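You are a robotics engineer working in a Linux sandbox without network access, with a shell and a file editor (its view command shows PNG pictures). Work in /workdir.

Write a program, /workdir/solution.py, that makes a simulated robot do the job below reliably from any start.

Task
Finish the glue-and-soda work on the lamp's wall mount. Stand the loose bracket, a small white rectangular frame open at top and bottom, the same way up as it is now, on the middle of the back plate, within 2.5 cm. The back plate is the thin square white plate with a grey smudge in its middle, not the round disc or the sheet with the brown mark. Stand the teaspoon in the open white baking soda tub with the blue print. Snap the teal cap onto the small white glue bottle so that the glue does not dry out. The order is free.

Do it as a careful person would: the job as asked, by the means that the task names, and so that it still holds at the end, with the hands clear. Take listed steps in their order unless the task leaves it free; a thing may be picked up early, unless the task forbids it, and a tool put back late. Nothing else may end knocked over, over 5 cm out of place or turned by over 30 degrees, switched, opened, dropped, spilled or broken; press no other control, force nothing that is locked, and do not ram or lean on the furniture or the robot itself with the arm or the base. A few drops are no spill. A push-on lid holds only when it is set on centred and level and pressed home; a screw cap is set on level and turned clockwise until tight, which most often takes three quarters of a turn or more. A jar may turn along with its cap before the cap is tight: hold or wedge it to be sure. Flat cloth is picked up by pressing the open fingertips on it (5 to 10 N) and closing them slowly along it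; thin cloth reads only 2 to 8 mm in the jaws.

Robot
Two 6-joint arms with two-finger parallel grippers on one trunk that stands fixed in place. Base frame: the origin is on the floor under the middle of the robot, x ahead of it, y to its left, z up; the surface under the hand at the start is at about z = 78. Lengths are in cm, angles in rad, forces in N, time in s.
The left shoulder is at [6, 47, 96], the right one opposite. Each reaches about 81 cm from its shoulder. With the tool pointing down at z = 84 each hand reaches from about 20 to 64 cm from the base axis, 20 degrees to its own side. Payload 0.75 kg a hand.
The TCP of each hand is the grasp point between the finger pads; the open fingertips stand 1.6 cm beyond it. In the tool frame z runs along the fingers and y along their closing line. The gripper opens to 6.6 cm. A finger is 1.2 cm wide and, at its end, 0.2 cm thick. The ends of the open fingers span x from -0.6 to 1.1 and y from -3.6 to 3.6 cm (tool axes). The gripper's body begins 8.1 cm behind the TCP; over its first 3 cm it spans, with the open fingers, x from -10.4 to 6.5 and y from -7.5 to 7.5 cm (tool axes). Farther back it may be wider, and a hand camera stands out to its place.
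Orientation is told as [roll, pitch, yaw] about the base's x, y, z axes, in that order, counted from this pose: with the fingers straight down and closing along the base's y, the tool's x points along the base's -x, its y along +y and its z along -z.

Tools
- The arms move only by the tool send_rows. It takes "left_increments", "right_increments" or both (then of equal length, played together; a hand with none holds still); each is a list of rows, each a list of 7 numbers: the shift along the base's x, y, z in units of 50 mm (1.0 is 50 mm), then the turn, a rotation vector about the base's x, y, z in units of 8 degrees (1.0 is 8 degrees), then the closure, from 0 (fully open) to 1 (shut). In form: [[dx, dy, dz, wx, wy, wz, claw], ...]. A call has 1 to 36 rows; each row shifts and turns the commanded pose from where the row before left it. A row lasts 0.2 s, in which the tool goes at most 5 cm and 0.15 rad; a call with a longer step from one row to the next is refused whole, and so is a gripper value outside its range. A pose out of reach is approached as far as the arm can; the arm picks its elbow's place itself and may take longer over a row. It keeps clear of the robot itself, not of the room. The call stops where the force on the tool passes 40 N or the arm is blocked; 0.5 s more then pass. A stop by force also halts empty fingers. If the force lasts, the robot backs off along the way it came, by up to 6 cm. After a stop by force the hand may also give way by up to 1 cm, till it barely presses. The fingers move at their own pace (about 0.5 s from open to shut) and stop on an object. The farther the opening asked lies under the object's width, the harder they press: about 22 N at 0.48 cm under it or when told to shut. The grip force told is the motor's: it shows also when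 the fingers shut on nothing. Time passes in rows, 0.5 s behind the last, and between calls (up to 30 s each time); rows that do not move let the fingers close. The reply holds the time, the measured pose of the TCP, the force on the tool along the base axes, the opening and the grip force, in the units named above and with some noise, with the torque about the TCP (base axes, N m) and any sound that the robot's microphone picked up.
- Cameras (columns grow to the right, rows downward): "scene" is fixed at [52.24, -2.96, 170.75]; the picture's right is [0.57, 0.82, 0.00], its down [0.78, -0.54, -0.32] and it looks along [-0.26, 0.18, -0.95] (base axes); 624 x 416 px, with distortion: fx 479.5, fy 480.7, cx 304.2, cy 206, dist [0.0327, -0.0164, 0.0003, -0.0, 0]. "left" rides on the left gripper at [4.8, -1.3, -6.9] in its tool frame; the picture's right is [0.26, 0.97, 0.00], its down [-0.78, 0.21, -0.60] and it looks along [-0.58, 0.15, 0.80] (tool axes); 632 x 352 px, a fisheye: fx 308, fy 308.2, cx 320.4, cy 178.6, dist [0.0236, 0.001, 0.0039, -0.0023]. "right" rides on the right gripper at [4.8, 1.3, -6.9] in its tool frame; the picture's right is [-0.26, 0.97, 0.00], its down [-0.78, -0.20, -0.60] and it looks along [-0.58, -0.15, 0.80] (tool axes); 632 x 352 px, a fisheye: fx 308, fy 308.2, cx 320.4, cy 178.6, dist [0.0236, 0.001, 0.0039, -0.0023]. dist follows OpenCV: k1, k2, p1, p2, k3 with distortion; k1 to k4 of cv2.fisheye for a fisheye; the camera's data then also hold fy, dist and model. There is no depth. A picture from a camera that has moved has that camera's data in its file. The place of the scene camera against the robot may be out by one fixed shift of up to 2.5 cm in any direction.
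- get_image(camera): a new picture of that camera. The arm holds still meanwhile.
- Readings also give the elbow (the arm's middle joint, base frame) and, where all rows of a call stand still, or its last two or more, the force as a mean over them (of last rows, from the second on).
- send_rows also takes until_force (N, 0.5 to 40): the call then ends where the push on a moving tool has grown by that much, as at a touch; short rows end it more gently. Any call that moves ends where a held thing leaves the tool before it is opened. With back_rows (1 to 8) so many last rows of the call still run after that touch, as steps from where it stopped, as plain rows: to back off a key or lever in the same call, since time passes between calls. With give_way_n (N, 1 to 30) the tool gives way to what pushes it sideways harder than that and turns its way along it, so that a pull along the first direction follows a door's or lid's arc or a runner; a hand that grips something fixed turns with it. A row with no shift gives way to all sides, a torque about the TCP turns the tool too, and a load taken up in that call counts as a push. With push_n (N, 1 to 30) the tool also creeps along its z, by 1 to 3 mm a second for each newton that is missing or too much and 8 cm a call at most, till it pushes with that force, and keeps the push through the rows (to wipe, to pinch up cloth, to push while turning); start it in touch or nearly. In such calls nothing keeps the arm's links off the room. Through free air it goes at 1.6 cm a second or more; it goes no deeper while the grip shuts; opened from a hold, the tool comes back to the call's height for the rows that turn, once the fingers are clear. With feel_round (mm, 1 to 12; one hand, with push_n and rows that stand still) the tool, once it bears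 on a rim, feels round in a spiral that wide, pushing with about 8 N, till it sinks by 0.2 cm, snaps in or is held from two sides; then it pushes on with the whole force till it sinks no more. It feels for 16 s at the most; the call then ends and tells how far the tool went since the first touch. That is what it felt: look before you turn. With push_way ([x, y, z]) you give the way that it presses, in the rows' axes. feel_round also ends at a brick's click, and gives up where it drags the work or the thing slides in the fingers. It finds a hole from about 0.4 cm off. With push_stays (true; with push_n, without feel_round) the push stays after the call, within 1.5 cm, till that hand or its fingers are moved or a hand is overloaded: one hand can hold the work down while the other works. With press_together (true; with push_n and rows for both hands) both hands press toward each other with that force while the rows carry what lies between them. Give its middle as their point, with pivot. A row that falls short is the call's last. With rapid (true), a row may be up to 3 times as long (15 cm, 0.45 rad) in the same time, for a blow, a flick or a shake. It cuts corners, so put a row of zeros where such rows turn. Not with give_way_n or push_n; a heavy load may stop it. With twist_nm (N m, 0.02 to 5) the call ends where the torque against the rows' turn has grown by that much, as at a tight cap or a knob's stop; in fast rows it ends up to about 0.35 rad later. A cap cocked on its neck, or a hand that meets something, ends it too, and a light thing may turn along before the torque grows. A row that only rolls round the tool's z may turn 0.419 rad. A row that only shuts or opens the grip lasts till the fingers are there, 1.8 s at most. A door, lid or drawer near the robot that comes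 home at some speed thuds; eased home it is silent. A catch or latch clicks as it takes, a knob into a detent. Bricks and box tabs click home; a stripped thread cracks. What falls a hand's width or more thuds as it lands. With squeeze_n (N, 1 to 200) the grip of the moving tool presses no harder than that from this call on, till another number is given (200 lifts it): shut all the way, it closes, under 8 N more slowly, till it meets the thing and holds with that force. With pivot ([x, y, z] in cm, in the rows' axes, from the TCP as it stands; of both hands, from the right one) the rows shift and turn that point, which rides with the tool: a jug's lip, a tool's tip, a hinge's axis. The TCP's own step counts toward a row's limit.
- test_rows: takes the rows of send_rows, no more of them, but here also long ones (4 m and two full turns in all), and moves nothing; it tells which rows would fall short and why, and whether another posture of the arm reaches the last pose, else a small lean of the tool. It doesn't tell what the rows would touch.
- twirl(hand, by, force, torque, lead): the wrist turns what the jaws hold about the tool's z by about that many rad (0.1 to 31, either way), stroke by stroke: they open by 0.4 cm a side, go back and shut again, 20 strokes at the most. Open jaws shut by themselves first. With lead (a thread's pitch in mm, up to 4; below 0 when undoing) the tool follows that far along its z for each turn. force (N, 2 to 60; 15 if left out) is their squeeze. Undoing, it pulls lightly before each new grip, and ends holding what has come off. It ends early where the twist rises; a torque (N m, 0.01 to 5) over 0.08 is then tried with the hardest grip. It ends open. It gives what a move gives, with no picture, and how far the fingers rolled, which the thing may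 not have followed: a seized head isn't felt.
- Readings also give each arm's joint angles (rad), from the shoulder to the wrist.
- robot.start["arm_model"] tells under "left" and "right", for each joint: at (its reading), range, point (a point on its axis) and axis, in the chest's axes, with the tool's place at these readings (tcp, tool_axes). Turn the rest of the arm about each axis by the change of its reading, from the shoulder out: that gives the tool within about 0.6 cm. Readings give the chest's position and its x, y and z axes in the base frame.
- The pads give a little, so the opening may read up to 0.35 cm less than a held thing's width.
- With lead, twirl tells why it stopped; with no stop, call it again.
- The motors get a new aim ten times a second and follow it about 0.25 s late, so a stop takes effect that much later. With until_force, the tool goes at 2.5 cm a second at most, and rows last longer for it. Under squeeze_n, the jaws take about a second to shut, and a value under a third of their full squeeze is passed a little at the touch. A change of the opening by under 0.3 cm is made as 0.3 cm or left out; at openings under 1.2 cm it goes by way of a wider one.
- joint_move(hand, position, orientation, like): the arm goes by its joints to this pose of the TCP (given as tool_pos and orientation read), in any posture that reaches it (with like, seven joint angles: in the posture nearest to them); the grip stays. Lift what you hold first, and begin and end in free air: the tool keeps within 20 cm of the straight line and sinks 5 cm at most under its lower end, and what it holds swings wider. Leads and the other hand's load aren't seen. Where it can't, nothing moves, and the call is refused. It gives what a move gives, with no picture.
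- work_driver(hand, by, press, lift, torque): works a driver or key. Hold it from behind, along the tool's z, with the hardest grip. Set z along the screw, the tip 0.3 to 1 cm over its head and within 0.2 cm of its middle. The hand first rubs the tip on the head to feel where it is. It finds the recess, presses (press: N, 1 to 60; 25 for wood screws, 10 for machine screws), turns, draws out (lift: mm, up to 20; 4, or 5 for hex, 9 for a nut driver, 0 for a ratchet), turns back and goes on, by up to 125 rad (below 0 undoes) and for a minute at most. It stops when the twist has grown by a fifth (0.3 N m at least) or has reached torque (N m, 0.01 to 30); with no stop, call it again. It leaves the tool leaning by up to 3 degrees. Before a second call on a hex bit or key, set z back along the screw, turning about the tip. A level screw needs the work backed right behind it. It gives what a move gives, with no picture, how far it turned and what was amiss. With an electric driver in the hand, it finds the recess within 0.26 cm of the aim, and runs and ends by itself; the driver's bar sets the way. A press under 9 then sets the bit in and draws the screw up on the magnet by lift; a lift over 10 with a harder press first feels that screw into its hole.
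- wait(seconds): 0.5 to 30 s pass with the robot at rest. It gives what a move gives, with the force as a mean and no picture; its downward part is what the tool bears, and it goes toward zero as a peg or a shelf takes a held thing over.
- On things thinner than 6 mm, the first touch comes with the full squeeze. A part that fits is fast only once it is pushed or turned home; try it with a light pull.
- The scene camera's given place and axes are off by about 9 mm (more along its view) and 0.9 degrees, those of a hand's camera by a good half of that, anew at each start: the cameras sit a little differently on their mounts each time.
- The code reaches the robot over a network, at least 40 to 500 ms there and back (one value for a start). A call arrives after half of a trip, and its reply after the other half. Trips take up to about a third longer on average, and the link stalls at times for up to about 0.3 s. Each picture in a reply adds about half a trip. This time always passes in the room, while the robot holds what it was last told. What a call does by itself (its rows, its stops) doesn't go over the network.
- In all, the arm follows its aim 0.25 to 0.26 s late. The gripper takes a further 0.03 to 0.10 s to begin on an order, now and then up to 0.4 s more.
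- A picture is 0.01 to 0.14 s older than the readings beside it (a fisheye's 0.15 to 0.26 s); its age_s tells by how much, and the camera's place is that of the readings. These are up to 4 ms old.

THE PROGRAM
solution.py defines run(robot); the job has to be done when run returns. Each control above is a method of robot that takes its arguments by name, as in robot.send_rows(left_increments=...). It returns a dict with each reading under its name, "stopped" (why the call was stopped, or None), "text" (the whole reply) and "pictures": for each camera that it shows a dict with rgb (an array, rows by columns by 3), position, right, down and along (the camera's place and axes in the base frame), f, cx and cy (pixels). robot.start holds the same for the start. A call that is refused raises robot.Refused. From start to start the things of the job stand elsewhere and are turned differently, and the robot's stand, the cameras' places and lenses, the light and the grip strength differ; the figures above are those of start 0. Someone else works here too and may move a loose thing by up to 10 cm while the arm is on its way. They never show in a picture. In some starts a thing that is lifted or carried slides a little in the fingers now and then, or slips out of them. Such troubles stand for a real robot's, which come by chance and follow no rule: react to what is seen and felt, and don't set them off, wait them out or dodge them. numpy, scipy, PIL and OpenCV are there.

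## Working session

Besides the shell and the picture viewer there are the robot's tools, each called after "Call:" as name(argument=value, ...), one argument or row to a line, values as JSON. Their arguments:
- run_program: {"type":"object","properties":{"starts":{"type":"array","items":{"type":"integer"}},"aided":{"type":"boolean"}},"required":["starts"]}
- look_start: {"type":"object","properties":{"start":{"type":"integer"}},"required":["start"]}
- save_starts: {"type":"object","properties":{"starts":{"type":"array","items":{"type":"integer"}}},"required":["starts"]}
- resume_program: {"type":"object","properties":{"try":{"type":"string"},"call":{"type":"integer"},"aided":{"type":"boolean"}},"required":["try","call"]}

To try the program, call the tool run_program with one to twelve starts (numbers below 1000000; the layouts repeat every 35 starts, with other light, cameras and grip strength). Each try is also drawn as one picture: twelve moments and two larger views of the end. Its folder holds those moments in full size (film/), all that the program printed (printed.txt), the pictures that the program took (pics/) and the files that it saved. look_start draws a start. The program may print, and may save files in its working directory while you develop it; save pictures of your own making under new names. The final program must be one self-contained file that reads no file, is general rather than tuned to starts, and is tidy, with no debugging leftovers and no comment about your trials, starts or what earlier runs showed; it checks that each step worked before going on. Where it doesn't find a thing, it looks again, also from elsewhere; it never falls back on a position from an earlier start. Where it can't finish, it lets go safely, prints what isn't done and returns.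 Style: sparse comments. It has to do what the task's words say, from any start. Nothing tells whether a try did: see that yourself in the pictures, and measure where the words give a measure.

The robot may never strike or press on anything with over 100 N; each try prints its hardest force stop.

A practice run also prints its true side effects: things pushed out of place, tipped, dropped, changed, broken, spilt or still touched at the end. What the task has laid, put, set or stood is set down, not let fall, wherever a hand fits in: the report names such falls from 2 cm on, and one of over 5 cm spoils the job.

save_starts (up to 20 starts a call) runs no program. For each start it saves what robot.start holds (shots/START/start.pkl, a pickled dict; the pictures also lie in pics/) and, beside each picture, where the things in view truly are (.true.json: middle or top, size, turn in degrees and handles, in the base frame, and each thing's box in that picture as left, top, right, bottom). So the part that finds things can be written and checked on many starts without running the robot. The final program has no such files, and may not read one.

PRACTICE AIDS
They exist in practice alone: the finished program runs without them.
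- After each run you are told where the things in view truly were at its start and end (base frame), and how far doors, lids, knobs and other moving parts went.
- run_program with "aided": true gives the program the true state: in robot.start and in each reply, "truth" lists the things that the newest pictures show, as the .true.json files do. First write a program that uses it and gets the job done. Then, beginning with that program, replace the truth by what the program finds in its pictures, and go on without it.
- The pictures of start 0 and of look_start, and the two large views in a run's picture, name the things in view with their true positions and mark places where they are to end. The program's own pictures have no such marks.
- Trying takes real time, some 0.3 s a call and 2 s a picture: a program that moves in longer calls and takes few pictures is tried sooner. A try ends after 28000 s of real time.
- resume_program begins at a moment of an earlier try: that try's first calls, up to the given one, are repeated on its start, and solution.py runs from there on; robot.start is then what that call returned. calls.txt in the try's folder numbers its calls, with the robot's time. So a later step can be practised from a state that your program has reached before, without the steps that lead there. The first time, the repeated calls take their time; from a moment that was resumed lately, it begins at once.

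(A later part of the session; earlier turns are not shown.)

```bash
cd /workdir; mkdir -p dev; cat > dev/tab.py <<'E'
import pickle,json,glob,os,numpy as np
S=sorted(int(x) for x in os.listdir('shots'))
for s in S:
    d=pickle.load(open(f'shots/{s}/start.pkl','rb'))
    T={}
    for c in ['scene','left','right']:
        for t in json.load(open(f'shots/{s}/pics/000_{c}.true.json'))['things']:
            T.setdefault(t['name'],t)
    p=d['pictures']['scene']
    print(s,'L',d['left_tool_pos'],'R',d['right_tool_pos'],'cam',p['position'],p['along'],p['f'],p['rgb'].shape, d['chest position'])
    print('    '+' | '.join(f"{n[:9]} {t['centre']} {t['size']} {t['yaw']:.0f}" for n,t in T.items() if n in('bracket box','back plate','teaspoon','soda tub','instant glue bottle','glue cap')))
    print('    '+' | '.join(f"{n} {t['centre']}" for n,t in T.items() if n not in('bracket box','back plate','teaspoon','soda tub','instant glue bottle','glue cap')))
E
python3 dev/tab.py
```

```text
0 L [34.52, 30.85, 110.93] R [35.18, -3.93, 103.36] cam [ 52.24  -2.96 170.75] [-0.2649  0.1837 -0.9466] 479.5 (416, 624, 3) [-0.01, -0.01, 95.99]
    bracket b [33.5, 30.5, 80.0] [4.0, 7.0, 4.0] -90 | back plat [45.2, 28.6, 78.1] [10.0, 10.6, 0.2] -15 | teaspoon [34.2, -18.7, 78.7] [14.0, 2.9, 1.4] 5 | soda tub [48.6, 7.1, 81.5] [8.4, 8.4, 6.9] 48 | instant g [34.8, 4.8, 82.3] [2.8, 2.8, 8.6] -157 | glue cap [33.0, 10.0, 79.4] [1.4, 1.4, 2.8] -90
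    pipe lamp body [60.8, 26.0, 83.6] | small powder cup [62.3, 12.8, 79.6] | marked pipe [57.0, 53.0, 84.8]
1 L [28.38, 6.27, 107.6] R [33.8, -24.68, 110.41] cam [ 52.82  21.3  175.25] [-0.2905 -0.2763 -0.9161] 531.7 (416, 624, 3) [0.02, -0.0, 96.02]
    bracket b [27.4, 14.0, 80.0] [4.0, 7.0, 4.0] -90 | back plat [42.0, 17.4, 78.1] [10.0, 10.6, 0.2] 111 | teaspoon [51.9, -24.3, 78.7] [14.0, 2.9, 1.4] -50 | soda tub [47.2, -6.6, 81.5] [8.4, 8.4, 6.9] -21 | instant g [34.2, -24.5, 82.3] [2.8, 2.8, 8.6] -85 | glue cap [33.0, 0.0, 79.4] [1.4, 1.4, 2.8] -90
    pipe lamp body [60.8, 16.0, 83.6] | small powder cup [62.3, 2.8, 79.6]
2 L [30.27, 18.38, 108.67] R [34.44, -8.06, 103.37] cam [ 49.    -7.21 212.51] [-0.127   0.1364 -0.9825] 558.6 (416, 624, 3) [-0.01, -0.0, 96.0]
    bracket b [38.3, 34.7, 80.0] [4.0, 7.0, 4.0] -90 | back plat [44.0, 18.9, 78.1] [10.0, 10.6, 0.2] -16 | teaspoon [45.7, -19.6, 78.7] [14.0, 2.9, 1.4] -88 | soda tub [49.1, -2.6, 81.5] [8.4, 8.4, 6.9] 94 | instant g [35.5, 0.2, 82.3] [2.8, 2.8, 8.6] 141 | glue cap [33.0, 10.0, 79.4] [1.4, 1.4, 2.8] -90
    pipe lamp body [60.8, 26.0, 83.6] | small powder cup [62.3, 12.8, 79.6]
3 L [33.11, 12.54, 103.44] R [31.48, -16.24, 103.57] cam [ 19.07  16.25 176.62] [ 0.1915 -0.1752 -0.9657] 475.4 (416, 624, 3) [-0.0, 0.01, 96.01]
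    bracket b [33.3, 10.7, 80.0] [4.0, 7.0, 4.0] -90 | back plat [45.7, 26.9, 78.1] [10.0, 10.6, 0.2] -162 | teaspoon [29.3, -26.6, 78.7] [14.0, 2.9, 1.4] -118 | soda tub [53.5, -6.7, 81.5] [8.4, 8.4, 6.9] 91 | instant g [28.7, -3.5, 82.3] [2.8, 2.8, 8.6] -11 | glue cap [33.0, 5.0, 79.4] [1.4, 1.4, 2.8] -90
    pipe lamp body [60.8, 21.0, 83.6] | small powder cup [62.3, 7.8, 79.6]
4 L [32.23, 14.7, 103.48] R [27.85, -8.14, 108.97] cam [ 53.    -6.17 176.31] [-0.1945  0.1254 -0.9729] 460.6 (416, 624, 3) [0.0, -0.01, 96.0]
    bracket b [31.3, 10.2, 80.0] [4.0, 7.0, 4.0] -90 | back plat [43.8, 23.7, 78.1] [10.0, 10.6, 0.2] -26 | teaspoon [45.7, -20.8, 78.7] [14.0, 2.9, 1.4] -50 | soda tub [44.9, 9.6, 81.5] [8.4, 8.4, 6.9] 95 | instant g [34.2, 1.1, 82.3] [2.8, 2.8, 8.6] 20 | glue cap [33.0, 5.0, 79.4] [1.4, 1.4, 2.8] -90
    pipe lamp body [60.8, 21.0, 83.6] | small powder cup [62.3, 7.8, 79.6]
5 L [34.4, 8.47, 103.41] R [30.75, -17.7, 110.96] cam [6.9570e+01 8.0000e-02 1.7459e+02] [-0.3752 -0.0183 -0.9268] 463.9 (416, 624, 3) [0.01, 0.0, 96.0]
    bracket b [31.5, 18.8, 80.0] [4.0, 7.0, 4.0] -90 | back plat [38.2, 7.6, 78.1] [10.0, 10.6, 0.2] -59 | teaspoon [32.8, -26.1, 78.7] [14.0, 2.9, 1.4] 88 | soda tub [61.6, -13.3, 81.5] [8.4, 8.4, 6.9] 125 | instant g [38.0, -15.0, 82.3] [2.8, 2.8, 8.6] 28 | glue cap [33.0, -5.0, 79.4] [1.4, 1.4, 2.8] -90
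    pipe lamp body [60.8, 11.0, 83.6] | small powder cup [62.3, -2.2, 79.6] | marked pipe [57.0, 38.0, 84.8] | pipe cradle [57.0, 38.0, 79.8]
6 L [36.62, 20.26, 103.53] R [34.37, -8.49, 103.35] cam [ -1.93  14.54 173.85] [ 0.3207 -0.1048 -0.9414] 526.0 (416, 624, 3) [-0.0, 0.02, 95.99]
    bracket b [26.6, 20.6, 80.0] [4.0, 7.0, 4.0] -90 | back plat [45.5, 21.8, 78.1] [10.0, 10.6, 0.2] 125 | teaspoon [44.2, -25.8, 78.7] [14.0, 2.9, 1.4] -70 | soda tub [41.2, 7.1, 81.5] [8.4, 8.4, 6.9] 19 | instant g [41.6, -2.5, 82.3] [2.8, 2.8, 8.6] 128 | glue cap [33.0, 10.0, 79.4] [1.4, 1.4, 2.8] -90
    pipe lamp body [60.8, 26.0, 83.6] | small powder cup [62.3, 12.8, 79.6] | marked pipe [57.0, 53.0, 84.8]
7 L [27.08, 10.43, 108.6] R [31.43, -16.34, 103.55] cam [ 58.07  21.01 171.77] [-0.2686 -0.2036 -0.9415] 517.3 (416, 624, 3) [0.02, 0.0, 96.0]
    bracket b [45.2, 15.6, 80.0] [4.0, 7.0, 4.0] -90 | back plat [50.2, 25.2, 78.1] [10.0, 10.6, 0.2] 25 | teaspoon [37.5, -25.4, 78.7] [14.0, 2.9, 1.4] -74 | soda tub [52.7, -0.9, 81.5] [8.4, 8.4, 6.9] 169 | instant g [44.0, -11.2, 82.3] [2.8, 2.8, 8.6] -163 | glue cap [38.0, 10.0, 79.4] [1.4, 1.4, 2.8] -90
    
8 L [32.28, 14.62, 103.54] R [26.67, -11.35, 107.24] cam [-11.    14.03 199.32] [ 0.4076 -0.099  -0.9078] 558.6 (416, 624, 3) [0.01, -0.02, 96.0]
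    bracket b [27.4, 10.4, 80.0] [4.0, 7.0, 4.0] -90 | back plat [34.2, 23.8, 78.1] [10.0, 10.6, 0.2] 157 | teaspoon [31.9, -18.0, 78.7] [14.0, 2.9, 1.4] 65 | soda tub [57.7, -1.2, 81.5] [8.4, 8.4, 6.9] -177 | instant g [36.9, -7.0, 82.3] [2.8, 2.8, 8.6] 88 | glue cap [33.0, 5.0, 79.4] [1.4, 1.4, 2.8] -90
    pipe lamp body [60.8, 21.0, 83.6] | small powder cup [62.3, 7.8, 79.6]
9 L [30.68, 17.84, 108.9] R [26.56, -11.58, 109.3] cam [ 71.9  -20.31 204.57] [-0.2908  0.2023 -0.9351] 558.6 (416, 624, 3) [0.01, -0.01, 96.0]
    bracket b [32.8, 13.5, 80.0] [4.0, 7.0, 4.0] -90 | back plat [45.3, 28.7, 78.1] [10.0, 10.6, 0.2] 120 | teaspoon [36.0, -26.1, 78.7] [14.0, 2.9, 1.4] 143 | soda tub [53.9, -12.4, 81.5] [8.4, 8.4, 6.9] 144 | instant g [26.1, 4.9, 82.3] [2.8, 2.8, 8.6] 11 | glue cap [33.0, 5.0, 79.4] [1.4, 1.4, 2.8] -90
    pipe lamp body [60.8, 21.0, 83.6] | small powder cup [62.3, 7.8, 79.6]
10 L [31.54, 16.25, 106.41] R [27.89, -8.0, 106.81] cam [ 43.05   2.25 179.67] [-0.0989  0.056  -0.9935] 451.6 (416, 624, 3) [0.02, -0.0, 96.0]
    bracket b [42.5, 11.7, 80.0] [4.0, 7.0, 4.0] -90 | back plat [45.6, 21.6, 78.1] [10.0, 10.6, 0.2] 36 | teaspoon [52.0, -16.7, 78.7] [14.0, 2.9, 1.4] 163 | soda tub [49.3, 1.9, 81.5] [8.4, 8.4, 6.9] -175 | instant g [29.2, 0.6, 82.3] [2.8, 2.8, 8.6] -143 | glue cap [33.0, 10.0, 79.4] [1.4, 1.4, 2.8] -90
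    pipe lamp body [60.8, 26.0, 83.6] | small powder cup [62.3, 12.8, 79.6]
11 L [33.21, 12.39, 103.53] R [32.29, -14.48, 103.47] cam [ 68.97  -9.92 209.09] [-0.2776  0.136  -0.951 ] 558.6 (416, 624, 3) [-0.01, 0.01, 95.99]
    bracket b [39.2, 4.6, 80.0] [4.0, 7.0, 4.0] -90 | back plat [44.6, 32.1, 78.1] [10.0, 10.6, 0.2] -163 | teaspoon [38.0, -27.4, 78.7] [14.0, 2.9, 1.4] -162 | soda tub [48.3, -3.9, 81.5] [8.4, 8.4, 6.9] 170 | instant g [38.3, -5.6, 82.3] [2.8, 2.8, 8.6] 75 | glue cap [33.0, 5.0, 79.4] [1.4, 1.4, 2.8] -90
    pipe lamp body [60.8, 21.0, 83.6] | small powder cup [62.3, 7.8, 79.6]
12 L [31.66, 15.99, 103.56] R [26.27, -12.29, 108.54] cam [ 29.77  -8.85 171.36] [ 0.0882  0.167  -0.982 ] 558.6 (416, 624, 3) [0.02, -0.01, 96.02]
    bracket b [39.1, 11.1, 80.0] [4.0, 7.0, 4.0] -90 | back plat [39.1, 22.6, 78.1] [10.0, 10.6, 0.2] 58 | teaspoon [32.8, -18.1, 78.7] [14.0, 2.9, 1.4] -30 | soda tub [56.2, -5.7, 81.5] [8.4, 8.4, 6.9] 67 | instant g [42.6, 0.6, 82.3] [2.8, 2.8, 8.6] -139 | glue cap [33.0, 5.0, 79.4] [1.4, 1.4, 2.8] -90
    pipe lamp body [60.8, 21.0, 83.6] | small powder cup [62.3, 7.8, 79.6] | marked pipe [57.0, 48.0, 84.8]
13 L [35.47, 22.25, 103.54] R [28.92, -2.5, 107.52] cam [  5.85   0.21 170.21] [ 0.3084  0.1606 -0.9376] 477.1 (416, 624, 3) [0.02, -0.01, 96.01]
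    bracket b [26.9, 13.2, 80.0] [4.0, 7.0, 4.0] -90 | back plat [36.3, 35.2, 78.1] [10.0, 10.6, 0.2] 164 | teaspoon [36.6, -10.7, 78.7] [14.0, 2.9, 1.4] -151 | soda tub [54.9, 1.3, 81.5] [8.4, 8.4, 6.9] -32 | instant g [36.0, 5.4, 82.3] [2.8, 2.8, 8.6] 108 | glue cap [33.0, 10.0, 79.4] [1.4, 1.4, 2.8] -90
    pipe lamp body [60.8, 26.0, 83.6] | small powder cup [62.3, 12.8, 79.6] | marked pipe [57.0, 53.0, 84.8] | pipe cradle [57.0, 53.0, 79.8]
14 L [35.7, 26.55, 109.04] R [34.41, -8.2, 103.35] cam [ 58.12  34.57 175.86] [-0.2697 -0.2792 -0.9216] 503.3 (416, 624, 3) [-0.0, 0.0, 96.0]
    bracket b [31.5, 30.6, 80.0] [4.0, 7.0, 4.0] -90 | back plat [43.1, 38.5, 78.1] [10.0, 10.6, 0.2] -25 | teaspoon [49.0, -17.5, 78.7] [14.0, 2.9, 1.4] -65 | soda tub [60.4, 3.6, 81.5] [8.4, 8.4, 6.9] 98 | instant g [35.6, 0.6, 82.3] [2.8, 2.8, 8.6] -128 | glue cap [33.0, 10.0, 79.4] [1.4, 1.4, 2.8] -90
    pipe lamp body [60.8, 26.0, 83.6] | marked pipe [57.0, 53.0, 84.8] | small powder cup [62.3, 12.8, 79.6]
15 L [33.84, 10.24, 103.43] R [34.91, -23.05, 103.56] cam [ 39.81  10.02 174.3 ] [-0.0399 -0.1401 -0.9893] 558.6 (416, 624, 3) [-0.01, -0.02, 96.01]
    bracket b [39.2, 3.8, 80.0] [4.0, 7.0, 4.0] -90 | back plat [37.9, 17.7, 78.1] [10.0, 10.6, 0.2] 27 | teaspoon [39.2, -26.8, 78.7] [14.0, 2.9, 1.4] -1 | soda tub [60.9, -6.5, 81.5] [8.4, 8.4, 6.9] -115 | instant g [27.2, -13.9, 82.3] [2.8, 2.8, 8.6] -72 | glue cap [33.0, 5.0, 79.4] [1.4, 1.4, 2.8] -90
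    pipe lamp body [60.8, 21.0, 83.6] | small powder cup [62.3, 7.8, 79.6] | paper sheet [60.5, -45.0, 78.0]
16 L [27.15, 10.26, 107.98] R [33.62, -11.08, 103.44] cam [ 48.21   0.61 212.27] [-0.1677 -0.0403 -0.985 ] 558.6 (416, 624, 3) [0.01, 0.02, 96.0]
    bracket b [40.5, 6.1, 80.0] [4.0, 7.0, 4.0] -90 | back plat [46.9, 21.5, 78.1] [10.0, 10.6, 0.2] -176 | teaspoon [30.8, -29.3, 78.7] [14.0, 2.9, 1.4] 121 | soda tub [43.0, -9.9, 81.5] [8.4, 8.4, 6.9] 118 | instant g [26.5, 1.2, 82.3] [2.8, 2.8, 8.6] -81 | glue cap [33.0, 5.0, 79.4] [1.4, 1.4, 2.8] -90
    small powder cup [62.3, 7.8, 79.6] | pipe lamp body [60.8, 21.0, 83.6]
17 L [32.88, 13.33, 103.48] R [38.0, -23.55, 106.44] cam [ 53.24 -11.24 172.53] [-0.2613  0.1494 -0.9536] 537.3 (416, 624, 3) [0.0, 0.0, 95.98]
    bracket b [47.6, 12.1, 80.0] [4.0, 7.0, 4.0] -90 | back plat [40.5, 25.8, 78.1] [10.0, 10.6, 0.2] 174 | teaspoon [39.9, -20.2, 78.7] [14.0, 2.9, 1.4] -65 | soda tub [46.4, 1.3, 81.5] [8.4, 8.4, 6.9] -31 | instant g [25.6, -15.6, 82.3] [2.8, 2.8, 8.6] 167 | glue cap [33.0, 0.0, 79.4] [1.4, 1.4, 2.8] -90
    pipe lamp body [60.8, 16.0, 83.6] | small powder cup [62.3, 2.8, 79.6] | marked pipe [57.0, 43.0, 84.8] | paper sheet [60.5, -50.0, 78.0]
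18 L [27.93, 7.96, 108.14] R [34.51, -23.68, 103.6] cam [ 50.86  11.8  176.8 ] [-0.2536 -0.1665 -0.9529] 464.1 (416, 624, 3) [-0.01, 0.02, 96.02]
    bracket b [27.9, 12.8, 80.0] [4.0, 7.0, 4.0] -90 | back plat [45.8, 24.0, 78.1] [10.0, 10.6, 0.2] 8 | teaspoon [38.4, -33.8, 78.7] [14.0, 2.9, 1.4] -134 | soda tub [57.3, -9.8, 81.5] [8.4, 8.4, 6.9] 88 | instant g [26.8, -16.0, 82.3] [2.8, 2.8, 8.6] 13 | glue cap [33.0, 5.0, 79.4] [1.4, 1.4, 2.8] -90
    paper sheet [60.5, -45.0, 78.0] | pipe lamp body [60.8, 21.0, 83.6] | small powder cup [62.3, 7.8, 79.6]
19 L [26.64, 11.56, 109.1] R [27.13, -10.27, 107.82] cam [ 57.62   9.26 169.52] [-0.3395 -0.0764 -0.9375] 529.5 (416, 624, 3) [-0.01, 0.01, 96.0]
    bracket b [46.3, 8.2, 80.0] [4.0, 7.0, 4.0] -90 | back plat [45.5, 25.6, 78.1] [10.0, 10.6, 0.2] 90 | teaspoon [34.5, -19.4, 78.7] [14.0, 2.9, 1.4] 37 | soda tub [48.8, -7.7, 81.5] [8.4, 8.4, 6.9] -112 | instant g [39.0, -2.4, 82.3] [2.8, 2.8, 8.6] -70 | glue cap [33.0, 0.0, 79.4] [1.4, 1.4, 2.8] -90
    pipe lamp body [60.8, 16.0, 83.6]
20 L [34.52, 23.67, 108.61] R [33.22, -12.36, 103.42] cam [ 44.32   2.63 179.4 ] [-0.1184  0.0517 -0.9916] 416.1 (416, 624, 3) [-0.0, -0.02, 96.01]
    bracket b [43.8, 18.7, 80.0] [4.0, 7.0, 4.0] -90 | back plat [38.4, 28.8, 78.1] [10.0, 10.6, 0.2] -149 | teaspoon [39.8, -16.6, 78.7] [14.0, 2.9, 1.4] 1 | soda tub [57.4, -9.0, 81.5] [8.4, 8.4, 6.9] 142 | instant g [26.1, 0.9, 82.3] [2.8, 2.8, 8.6] -50 | glue cap [33.0, 5.0, 79.4] [1.4, 1.4, 2.8] -90
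    pipe lamp body [60.8, 21.0, 83.6] | marked pipe [57.0, 48.0, 84.8] | small powder cup [62.3, 7.8, 79.6] | pipe cradle [57.0, 48.0, 79.8]
21 L [36.52, 20.43, 103.54] R [33.02, -12.78, 103.52] cam [ 39.11 -30.28 169.14] [-0.0529  0.3582 -0.9321] 442.7 (416, 624, 3) [-0.01, 0.01, 95.99]
    bracket b [34.4, 22.1, 80.0] [4.0, 7.0, 4.0] -90 | back plat [49.9, 21.6, 78.1] [10.0, 10.6, 0.2] -111 | teaspoon [42.4, -21.9, 78.7] [14.0, 2.9, 1.4] -84 | soda tub [51.9, 9.2, 81.5] [8.4, 8.4, 6.9] 34 | instant g [51.9, -9.5, 82.3] [2.8, 2.8, 8.6] 156 | glue cap [38.0, 0.0, 79.4] [1.4, 1.4, 2.8] -90
    pipe lamp body [65.8, 16.0, 83.6] | marked pipe [62.0, 43.0, 84.8] | pipe cradle [62.0, 43.0, 79.8] | small powder cup [67.3, 2.8, 79.6]
22 L [33.67, 11.15, 103.43] R [36.42, -20.55, 103.59] cam [  4.62   8.62 211.07] [ 0.2534 -0.0459 -0.9663] 558.6 (416, 624, 3) [0.01, -0.02, 96.0]
    bracket b [29.5, 11.0, 80.0] [4.0, 7.0, 4.0] -90 | back plat [41.9, 29.2, 78.1] [10.0, 10.6, 0.2] -135 | teaspoon [36.6, -26.7, 78.7] [14.0, 2.9, 1.4] -32 | soda tub [57.4, -4.8, 81.5] [8.4, 8.4, 6.9] -101 | instant g [27.5, -18.6, 82.3] [2.8, 2.8, 8.6] 78 | glue cap [33.0, 5.0, 79.4] [1.4, 1.4, 2.8] -90
    pipe lamp body [60.8, 21.0, 83.6] | small powder cup [62.3, 7.8, 79.6] | paper sheet [60.5, -45.0, 78.0] | eraser [74.0, -21.0, 78.6]
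23 L [31.47, 16.36, 107.93] R [34.54, -7.64, 103.45] cam [ 63.71  12.58 174.97] [-0.3537 -0.132  -0.926 ] 510.1 (416, 624, 3) [0.01, -0.01, 96.02]
    bracket b [33.0, 26.7, 80.0] [4.0, 7.0, 4.0] -90 | back plat [45.4, 31.1, 78.1] [10.0, 10.6, 0.2] 38 | teaspoon [34.2, -29.6, 78.7] [14.0, 2.9, 1.4] -70 | soda tub [53.4, -8.0, 81.5] [8.4, 8.4, 6.9] -149 | instant g [28.7, 9.1, 82.3] [2.8, 2.8, 8.6] 91 | glue cap [33.0, 5.0, 79.4] [1.4, 1.4, 2.8] -90
    pipe lamp body [60.8, 21.0, 83.6] | small powder cup [62.3, 7.8, 79.6]
24 L [33.65, 11.16, 103.47] R [31.58, -16.01, 108.35] cam [ 52.95  10.93 167.97] [-0.3379 -0.1394 -0.9308] 460.2 (416, 624, 3) [-0.01, -0.01, 96.0]
    bracket b [33.1, 19.6, 80.0] [4.0, 7.0, 4.0] -90 | back plat [45.6, 14.4, 78.1] [10.0, 10.6, 0.2] 26 | teaspoon [37.2, -22.4, 78.7] [14.0, 2.9, 1.4] 8 | soda tub [48.8, -12.7, 81.5] [8.4, 8.4, 6.9] -110 | instant g [28.1, -14.5, 82.3] [2.8, 2.8, 8.6] -63 | glue cap [33.0, 0.0, 79.4] [1.4, 1.4, 2.8] -90
    pipe lamp body [60.8, 16.0, 83.6] | small powder cup [62.3, 2.8, 79.6] | marked pipe [57.0, 43.0, 84.8]
25 L [31.25, 16.77, 105.87] R [32.2, -14.75, 106.45] cam [ 50.71 -10.76 175.65] [-0.1802  0.174  -0.9681] 418.2 (416, 624, 3) [-0.01, -0.01, 96.01]
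    bracket b [29.1, 6.1, 80.0] [4.0, 7.0, 4.0] -90 | back plat [40.2, 21.4, 78.1] [10.0, 10.6, 0.2] 79 | teaspoon [46.6, -21.6, 78.7] [14.0, 2.9, 1.4] 58 | soda tub [50.8, -6.9, 81.5] [8.4, 8.4, 6.9] 118 | instant g [39.7, 3.2, 82.3] [2.8, 2.8, 8.6] 135 | glue cap [33.0, 0.0, 79.4] [1.4, 1.4, 2.8] -90
    pipe lamp body [60.8, 16.0, 83.6] | marked pipe [57.0, 43.0, 84.8] | small powder cup [62.3, 2.8, 79.6]
26 L [31.59, 16.04, 103.58] R [27.24, -9.92, 106.84] cam [ 50.2   23.15 174.71] [-0.2153 -0.2321 -0.9486] 538.7 (416, 624, 3) [-0.01, -0.01, 96.0]
    bracket b [33.5, 18.8, 80.0] [4.0, 7.0, 4.0] -90 | back plat [45.0, 25.0, 78.1] [10.0, 10.6, 0.2] -17 | teaspoon [46.6, -20.8, 78.7] [14.0, 2.9, 1.4] 0 | soda tub [42.0, 4.3, 81.5] [8.4, 8.4, 6.9] -5 | instant g [32.2, -1.2, 82.3] [2.8, 2.8, 8.6] -74 | glue cap [33.0, 5.0, 79.4] [1.4, 1.4, 2.8] -90
    pipe lamp body [60.8, 21.0, 83.6] | small powder cup [62.3, 7.8, 79.6] | marked pipe [57.0, 48.0, 84.8]
27 L [29.03, 20.36, 113.69] R [28.97, -0.94, 103.33] cam [ 52.48 -16.43 174.83] [-0.1197  0.2647 -0.9569] 416.7 (416, 624, 3) [-0.01, -0.01, 96.01]
    bracket b [41.5, 26.7, 80.0] [4.0, 7.0, 4.0] -90 | back plat [51.9, 28.2, 78.1] [10.0, 10.6, 0.2] 6 | teaspoon [47.5, -19.5, 78.7] [14.0, 2.9, 1.4] 50 | soda tub [51.1, 12.7, 81.5] [8.4, 8.4, 6.9] -111 | instant g [32.5, 12.5, 82.3] [2.8, 2.8, 8.6] 82 | glue cap [38.0, 10.0, 79.4] [1.4, 1.4, 2.8] -90
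    
28 L [26.63, 11.6, 109.75] R [29.58, -19.38, 111.52] cam [ 52.76  11.65 176.52] [-0.2925 -0.2013 -0.9348] 544.3 (416, 624, 3) [-0.01, 0.01, 96.01]
    bracket b [33.4, 23.0, 80.0] [4.0, 7.0, 4.0] -90 | back plat [46.7, 7.1, 78.1] [10.0, 10.6, 0.2] 164 | teaspoon [51.9, -18.6, 78.7] [14.0, 2.9, 1.4] -171 | soda tub [49.8, -10.1, 81.5] [8.4, 8.4, 6.9] -93 | instant g [28.1, -14.9, 82.3] [2.8, 2.8, 8.6] -53 | glue cap [33.0, 5.0, 79.4] [1.4, 1.4, 2.8] -90
    pipe lamp body [60.8, 21.0, 83.6]
29 L [31.93, 15.29, 103.52] R [27.79, -8.38, 109.22] cam [ 44.33  29.07 210.02] [-0.1275 -0.21   -0.9694] 558.6 (416, 624, 3) [-0.01, -0.01, 96.01]
    bracket b [29.3, 29.4, 80.0] [4.0, 7.0, 4.0] -90 | back plat [43.0, 15.8, 78.1] [10.0, 10.6, 0.2] -99 | teaspoon [48.7, -13.7, 78.7] [14.0, 2.9, 1.4] -82 | soda tub [59.6, -3.1, 81.5] [8.4, 8.4, 6.9] 60 | instant g [37.7, -6.6, 82.3] [2.8, 2.8, 8.6] 51 | glue cap [33.0, 5.0, 79.4] [1.4, 1.4, 2.8] -90
    pipe lamp body [60.8, 21.0, 83.6] | small powder cup [62.3, 7.8, 79.6]
30 L [29.67, 19.38, 109.38] R [33.64, -10.92, 103.41] cam [ 55.49  -5.3  174.51] [-0.2674  0.1515 -0.9516] 425.9 (416, 624, 3) [-0.01, 0.0, 95.99]
    bracket b [33.9, 30.6, 80.0] [4.0, 7.0, 4.0] -90 | back plat [45.8, 23.7, 78.1] [10.0, 10.6, 0.2] -149 | teaspoon [47.0, -16.8, 78.7] [14.0, 2.9, 1.4] 157 | soda tub [39.3, 6.1, 81.5] [8.4, 8.4, 6.9] 92 | instant g [42.3, -5.1, 82.3] [2.8, 2.8, 8.6] -66 | glue cap [33.0, 5.0, 79.4] [1.4, 1.4, 2.8] -90
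    pipe lamp body [60.8, 21.0, 83.6] | small powder cup [62.3, 7.8, 79.6]
31 L [32.07, 15.12, 103.54] R [27.25, -9.94, 106.73] cam [ 60.34  11.15 177.49] [-0.3249 -0.1504 -0.9337] 558.6 (416, 624, 3) [0.0, 0.02, 95.99]
    bracket b [47.4, 5.6, 80.0] [4.0, 7.0, 4.0] -90 | back plat [42.0, 25.0, 78.1] [10.0, 10.6, 0.2] -158 | teaspoon [55.7, -17.5, 78.7] [14.0, 2.9, 1.4] -14 | soda tub [51.4, -5.0, 81.5] [8.4, 8.4, 6.9] -90 | instant g [33.3, -4.8, 82.3] [2.8, 2.8, 8.6] 6 | glue cap [38.0, 0.0, 79.4] [1.4, 1.4, 2.8] -90
    pipe lamp body [65.8, 16.0, 83.6]
32 L [30.49, 18.1, 109.24] R [33.4, -11.66, 103.48] cam [ 61.09  -8.15 208.77] [-0.1892  0.1345 -0.9727] 558.6 (416, 624, 3) [0.01, 0.0, 96.01]
    bracket b [31.7, 6.8, 80.0] [4.0, 7.0, 4.0] -90 | back plat [48.2, 27.9, 78.1] [10.0, 10.6, 0.2] 109 | teaspoon [48.8, -12.9, 78.7] [14.0, 2.9, 1.4] 128 | soda tub [53.1, 1.3, 81.5] [8.4, 8.4, 6.9] -67 | instant g [42.9, -3.6, 82.3] [2.8, 2.8, 8.6] -16 | glue cap [38.0, 5.0, 79.4] [1.4, 1.4, 2.8] -90
    pipe lamp body [65.8, 21.0, 83.6]
33 L [34.47, 8.26, 103.39] R [33.49, -25.12, 107.9] cam [  6.95  -5.77 169.67] [ 0.3679 -0.0299 -0.9294] 452.0 (416, 624, 3) [0.01, 0.01, 96.0]
    bracket b [38.5, -0.9, 80.0] [4.0, 7.0, 4.0] -90 | back plat [44.7, 10.3, 78.1] [10.0, 10.6, 0.2] 87 | teaspoon [38.6, -35.2, 78.7] [14.0, 2.9, 1.4] -94 | soda tub [54.0, -11.1, 81.5] [8.4, 8.4, 6.9] -93 | instant g [40.0, -18.2, 82.3] [2.8, 2.8, 8.6] 176 | glue cap [33.0, 0.0, 79.4] [1.4, 1.4, 2.8] -90
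    pipe lamp body [60.8, 16.0, 83.6] | small powder cup [62.3, 2.8, 79.6]
34 L [31.95, 15.44, 106.91] R [27.49, -9.19, 105.84] cam [ 54.9    6.05 171.9 ] [-0.2274  0.0406 -0.9729] 401.5 (416, 624, 3) [-0.01, 0.0, 96.0]
    bracket b [33.5, 25.8, 80.0] [4.0, 7.0, 4.0] -90 | back plat [42.2, 15.1, 78.1] [10.0, 10.6, 0.2] -163 | teaspoon [43.8, -7.5, 78.7] [14.0, 2.9, 1.4] -78 | soda tub [63.8, 3.1, 81.5] [8.4, 8.4, 6.9] 97 | instant g [37.0, -0.7, 82.3] [2.8, 2.8, 8.6] -158 | glue cap [33.0, 10.0, 79.4] [1.4, 1.4, 2.8] -90
    pipe lamp body [60.8, 26.0, 83.6] | small powder cup [62.3, 12.8, 79.6]
35 L [28.88, 20.65, 112.84] R [28.68, -4.27, 107.23] cam [ 34.73  -5.42 173.17] [-0.0581  0.1522 -0.9866] 480.3 (416, 624, 3) [0.0, -0.0, 96.0]
    bracket b [33.5, 30.5, 80.0] [4.0, 7.0, 4.0] -90 | back plat [45.2, 28.6, 78.1] [10.0, 10.6, 0.2] -15 | teaspoon [34.2, -18.7, 78.7] [14.0, 2.9, 1.4] 5 | soda tub [48.6, 7.1, 81.5] [8.4, 8.4, 6.9] 48 | instant g [34.8, 4.8, 82.3] [2.8, 2.8, 8.6] -157 | glue cap [33.0, 10.0, 79.4] [1.4, 1.4, 2.8] -90
    pipe lamp body [60.8, 26.0, 83.6]
36 L [34.2, 9.2, 103.44] R [29.13, -20.2, 114.78] cam [ 43.29 -38.54 211.11] [-0.1277  0.2597 -0.9572] 558.6 (416, 624, 3) [0.02, -0.0, 96.01]
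    bracket b [27.4, 14.0, 80.0] [4.0, 7.0, 4.0] -90 | back plat [42.0, 17.4, 78.1] [10.0, 10.6, 0.2] 111 | teaspoon [51.9, -24.3, 78.7] [14.0, 2.9, 1.4] -50 | soda tub [47.2, -6.6, 81.5] [8.4, 8.4, 6.9] -21 | instant g [34.2, -24.5, 82.3] [2.8, 2.8, 8.6] -85 | glue cap [33.0, 0.0, 79.4] [1.4, 1.4, 2.8] -90
    pipe lamp body [60.8, 16.0, 83.6] | small powder cup [62.3, 2.8, 79.6]
37 L [31.46, 16.2, 103.54] R [34.03, -9.61, 103.42] cam [ 60.8   16.74 172.99] [-0.3685 -0.1263 -0.921 ] 558.6 (416, 624, 3) [0.0, -0.01, 96.01]
    bracket b [38.3, 34.7, 80.0] [4.0, 7.0, 4.0] -90 | back plat [44.0, 18.9, 78.1] [10.0, 10.6, 0.2] -17 | teaspoon [45.7, -19.6, 78.7] [14.0, 2.9, 1.4] -88 | soda tub [49.1, -2.6, 81.5] [8.4, 8.4, 6.9] 94 | instant g [35.5, 0.2, 82.3] [2.8, 2.8, 8.6] 141 | glue cap [33.0, 10.0, 79.4] [1.4, 1.4, 2.8] -90
    pipe lamp body [60.8, 26.0, 83.6] | small powder cup [62.3, 12.8, 79.6]
38 L [27.41, 9.49, 107.2] R [31.55, -16.16, 103.58] cam [ 30.88 -13.35 213.35] [-0.0102  0.0988 -0.9951] 558.6 (416, 624, 3) [-0.0, -0.02, 96.0]
    bracket b [33.3, 10.7, 80.0] [4.0, 7.0, 4.0] -90 | back plat [45.7, 26.9, 78.1] [10.0, 10.6, 0.2] -162 | teaspoon [29.3, -26.6, 78.7] [14.0, 2.9, 1.4] -118 | soda tub [53.5, -6.7, 81.5] [8.4, 8.4, 6.9] 91 | instant g [28.7, -3.5, 82.3] [2.8, 2.8, 8.6] -11 | glue cap [33.0, 5.0, 79.4] [1.4, 1.4, 2.8] -90
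    pipe lamp body [60.8, 21.0, 83.6]
39 L [31.62, 15.9, 103.52] R [33.13, -12.47, 103.39] cam [ 62.    -5.84 210.29] [-0.2355  0.0973 -0.967 ] 558.6 (416, 624, 3) [0.0, 0.02, 96.01]
    bracket b [31.3, 10.2, 80.0] [4.0, 7.0, 4.0] -90 | back plat [43.8, 23.7, 78.1] [10.0, 10.6, 0.2] -26 | teaspoon [45.7, -20.8, 78.7] [14.0, 2.9, 1.4] -50 | soda tub [44.9, 9.6, 81.5] [8.4, 8.4, 6.9] 95 | instant g [34.2, 1.1, 82.3] [2.8, 2.8, 8.6] 20 | glue cap [33.0, 5.0, 79.4] [1.4, 1.4, 2.8] -90
    pipe lamp body [60.8, 21.0, 83.6] | small powder cup [62.3, 7.8, 79.6] | marked pipe [57.0, 48.0, 84.8]
```

```bash
cd /workdir; cat > dev/mont.py <<'E'
import pickle,sys,numpy as np,cv2
def mont(ims,cols,out,scale=1):
    h=max(i.shape[0] for i in ims);w=max(i.shape[1] for i in ims)
    rows=(len(ims)+cols-1)//cols
    M=np.zeros((rows*h,cols*w,3),np.uint8)
    for k,i in enumerate(ims):
        M[k//cols*h:k//cols*h+i.shape[0],k%cols*w:k%cols*w+i.shape[1]]=i
    if scale!=1:M=cv2.resize(M,None,fx=scale,fy=scale,interpolation=cv2.INTER_AREA if scale<1 else cv2.INTER_CUBIC)
    cv2.imwrite(out,M[...,::-1])
if __name__=='__main__':
    cam=sys.argv[1];S=[int(x) for x in sys.argv[3:]]
    ims=[]
    for s in S:
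        im=pickle.load(open(f'shots/{s}/start.pkl','rb'))['pictures'][cam]['rgb'].copy()
        cv2.putText(im,str(s),(5,20),0,0.7,(255,255,0),2);ims.append(im)
    mont(ims,3,sys.argv[2])
E
python3 dev/mont.py scene dev/m1.png 0 1 2 3 4 5 6 7 8; python3 dev/mont.py left dev/m2.png 0 1 2 3 4 5 6 7 8
```

```text
(no output)
```

View /workdir/dev/m1.png

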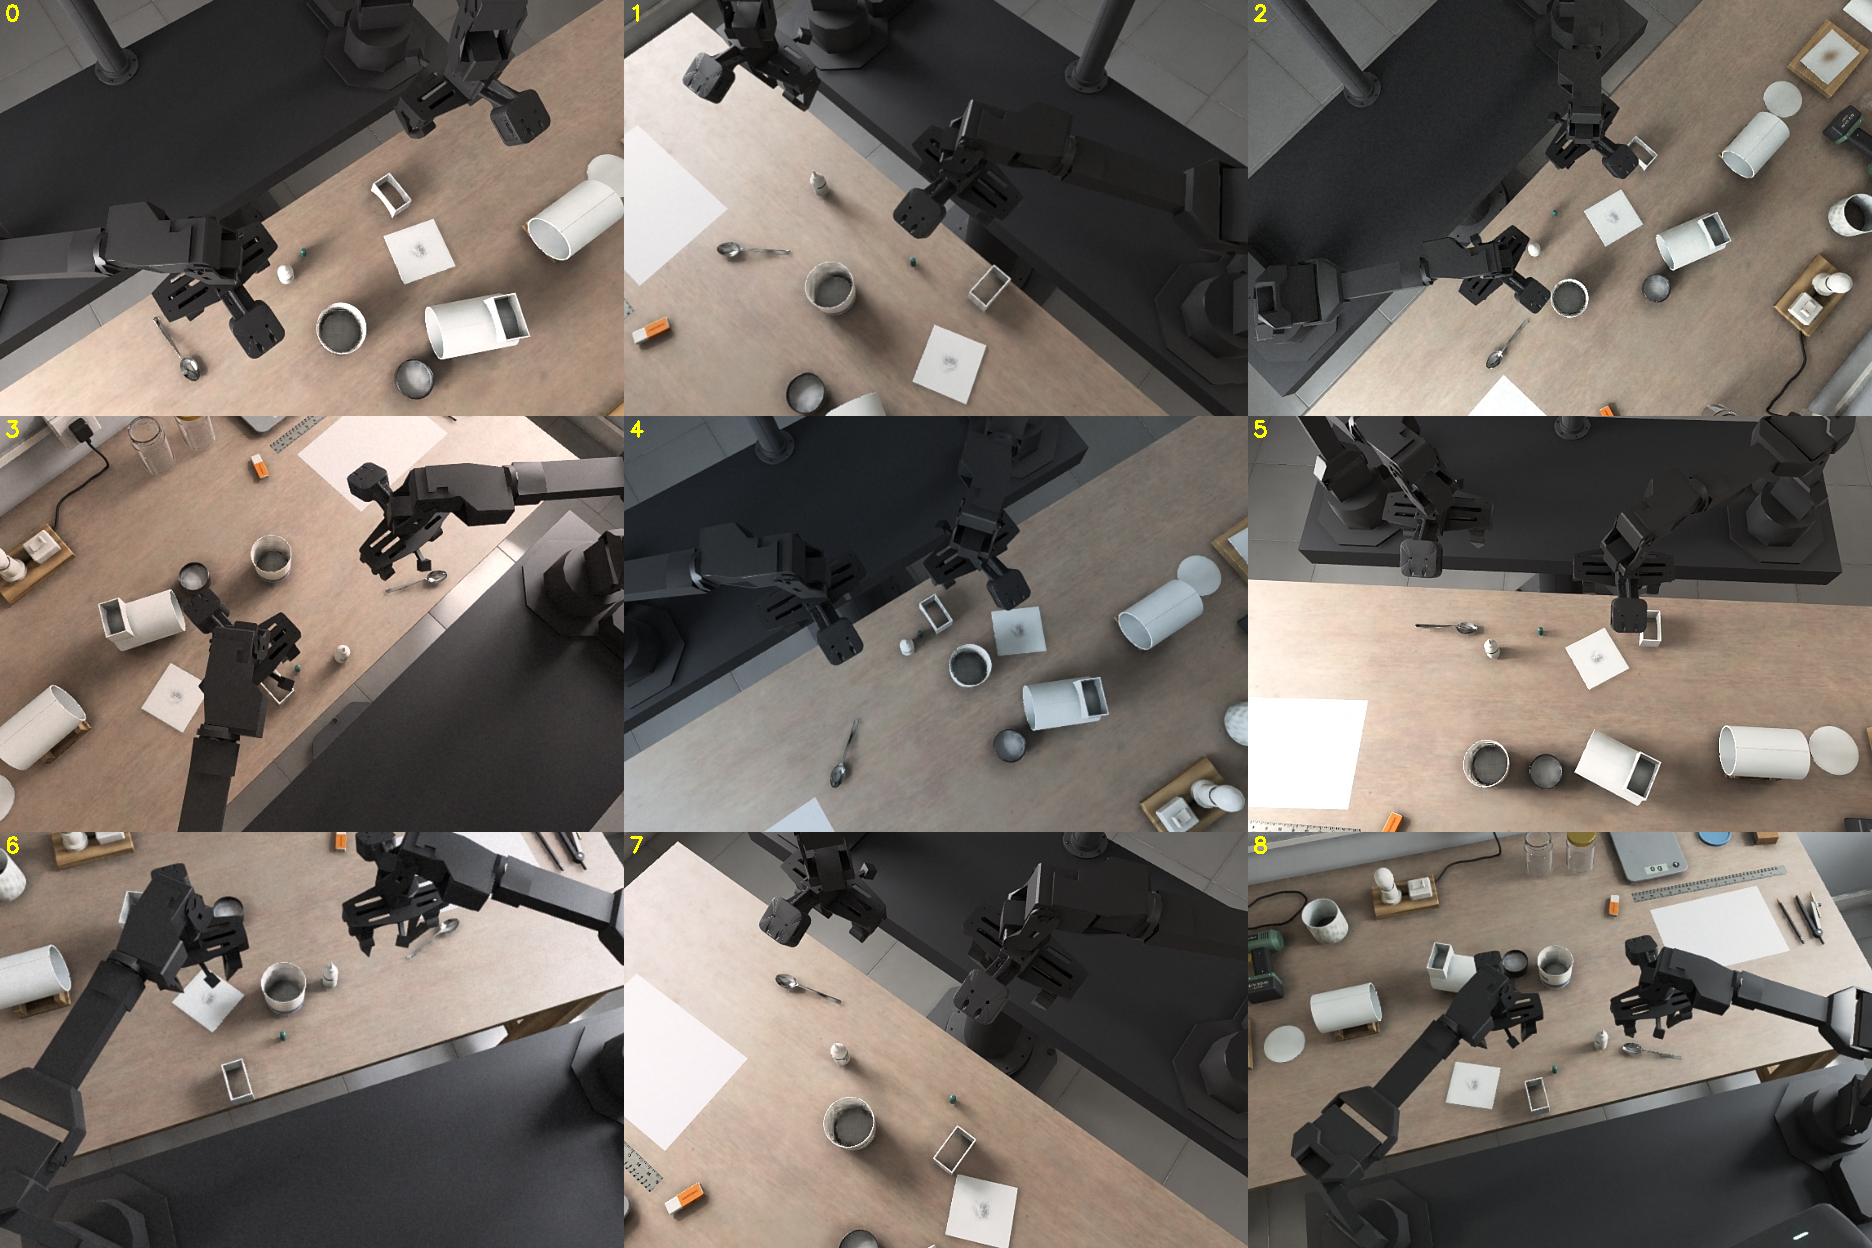

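View /workdir/dev/m2.png

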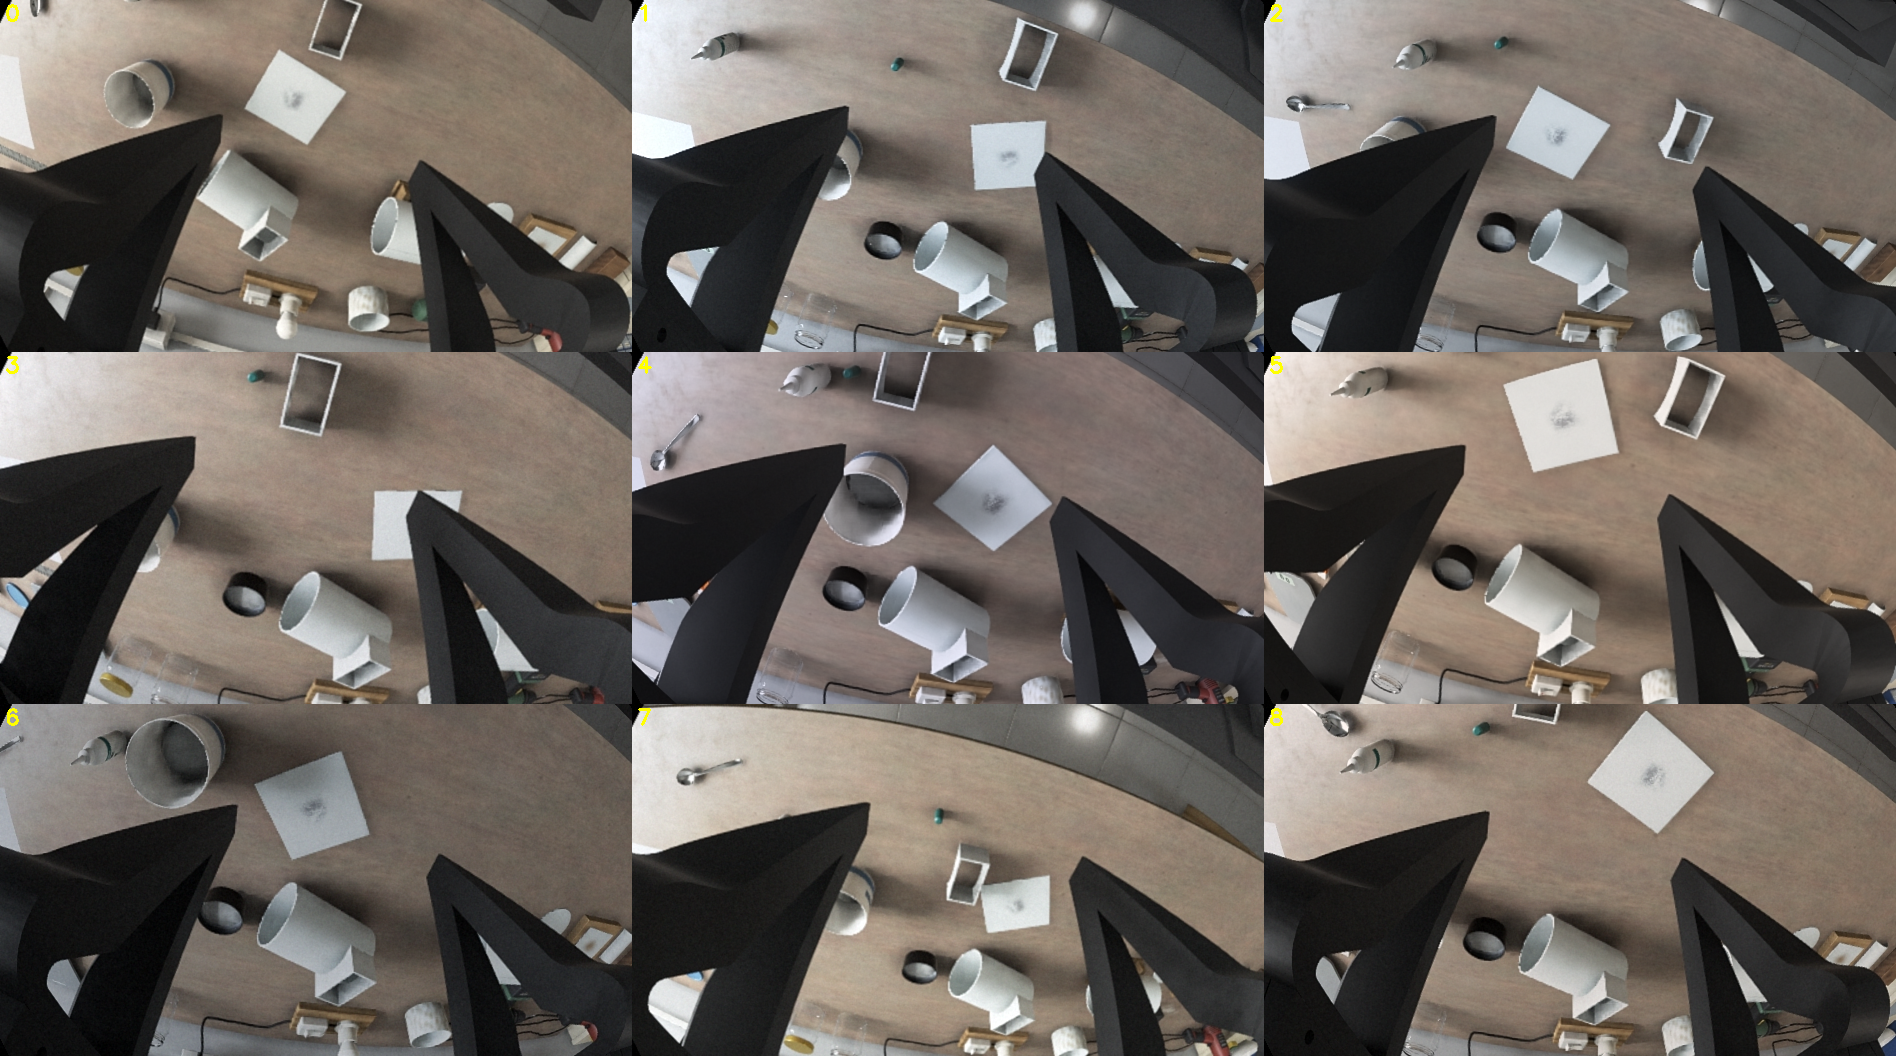

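```bash
cd /workdir; cat > solution.py <<'E'
import numpy as np, pickle, time
from scipy.spatial.transform import Rotation as Rot
R0=np.diag([-1.,1,-1])
def ori(o): return Rot.from_euler('xyz',o).as_matrix()@R0
def tool(yaw,tilt=0): return Rot.from_euler('yz',[-tilt,yaw],degrees=True).as_matrix()@R0
LOG=[]
class H:
    def __init__(s,robot):
        s.r=robot; s.last=robot.start
        s.cmd={h:[np.array(s.last[h+'_tool_pos']),ori(s.last[h+'_orientation'])] for h in('left','right')}
        s.claw={'left':0,'right':0}
    def go(s,h,p,R=None,claw=None,step=2.5,hold=1,tag='',**kw):
        p=np.array(p,float);p0,R0_=s.cmd[h]
        if R is None:R=R0_
        if claw is not None:s.claw[h]=claw
        w=Rot.from_matrix(R@R0_.T).as_rotvec()
        n=int(max(1,np.ceil(np.linalg.norm(p-p0)/step),np.ceil(np.linalg.norm(w)/0.12)))
        rows=[[*((p-p0)/n/5),*(np.degrees(w)/n/8),s.claw[h]]]*n+[[0]*6+[s.claw[h]]]*hold
        t=time.time()
        r=s.r.send_rows(**{h+'_increments':[list(map(float,x)) for x in rows]},**kw)
        s.cmd[h]=[p,R]; s.last=r
        e=np.array(r[h+'_tool_pos'])-p; ew=np.degrees(Rot.from_matrix(ori(r[h+'_orientation'])@R.T).as_rotvec())
        print(tag,h,p.round(2),'err',e.round(2),ew.round(1),'F',r[h+'_ft_force'],'t',r['time'],r['stopped'],list(r['pictures']),round(time.time()-t,2))
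        LOG.append((tag,r))
        return r
    def pic(s,c,tag):
        r=s.r.get_image(camera=c);LOG.append((tag,r));return r
def run(robot):
    print([k for k in dir(robot) if k[0]!='_'])
    T={t['name']:t for t in robot.start['truth']} if isinstance(robot.start['truth'],list) else robot.start['truth']
    print(T)
    a=H(robot)
    a.go('left',[25,50,105],tool(0)); r=a.go('right',[25,-45,105],tool(0))
    print(r['text'])
    r=a.pic('scene','park'); print(r['text']); print(r.keys())
    P=lambda n:np.array(T[n]['centre'])
    b=P('instant glue bottle');c=P('glue cap')
    a.go('left',[b[0],b[1],100],tool(-55),tag='b100');a.pic('left','b100')
    a.go('left',[b[0],b[1],94],tag='b94');a.pic('left','b94')
    a.go('left',[b[0],b[1],91],tag='b91');a.pic('left','b91')
    for d in ([.1,0,0],[.1,0,0],[.1,0,0],[.1,0,0],[.1,0,0],[.1,0,0],[-.1,0,0],[-.1,0,0],[-.1,0,0],[-.1,0,0],[-.1,0,0],[-.1,0,0],[0,.2,0],[0,.2,0],[0,.2,0],[0,-.2,0],[0,-.2,0],[0,-.2,0],[0,0,.3],[0,0,.3],[0,0,.3],[0,0,-.3],[0,0,-.3],[0,0,-.3]):
        a.go('left',a.cmd['left'][0]+d,tag='small')
    a.pic('left','b91b')
    a.go('left',[b[0],b[1],91],tool(-55,30),tag='bt30');a.pic('left','bt30')
    a.go('left',[b[0],b[1],91],tool(-55,50),tag='bt50');a.pic('left','bt50')
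    a.go('left',[b[0],b[1],91],claw=1,hold=4,tag='bt50c');a.pic('left','bt50c')
    a.go('left',[c[0],c[1],95],tool(-55,0),claw=0)
    a.go('left',[c[0],c[1],88],tag='c88');a.pic('left','c88')
    a.go('left',[c[0],c[1],84],tag='c84',claw=.5);a.pic('left','c84')
    a.go('left',[c[0],c[1],95],claw=0)
    k=P('bracket box')
    a.go('left',[k[0],k[1],95],tool(0));a.pic('left','k95')
    a.go('left',[k[0],k[1],88]);a.pic('left','k88')
    a.go('left',[k[0]+2,k[1]-3,88],tool(-70,30));a.pic('left','k88t')
    a.go('left',[k[0],k[1],98],tool(0))
    k=P('back plate')
    a.go('left',[k[0],k[1],95]);a.pic('left','p95')
    k=P('soda tub')
    a.go('left',[k[0],k[1],95],tool(-40));a.pic('left','t95')
    a.go('left',[k[0]+3,k[1]-2,90],tool(-40));a.pic('left','t90')
    a.go('left',[k[0]-2,k[1]+2,88],tool(-40,40));a.pic('left','t88t')
    a.go('left',[k[0]-2,k[1]+2,100],tool(-40,0))
    a.go('left',[25,50,105],tool(0))
    k=P('teaspoon')
    a.go('right',[k[0],k[1],95],tool(0));a.pic('right','s95')
    a.go('right',[k[0],k[1],86],tool(0));a.pic('right','s86')
    a.go('right',[k[0],k[1],86],tool(90));a.pic('right','s86y')
    a.go('right',[k[0],k[1]+1,84],tool(90,40));a.pic('right','s86t')
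    a.go('right',[k[0],k[1],100],tool(0))
    pickle.dump(LOG,open('log.pkl','wb'))
E
```

```text
(no output)
```

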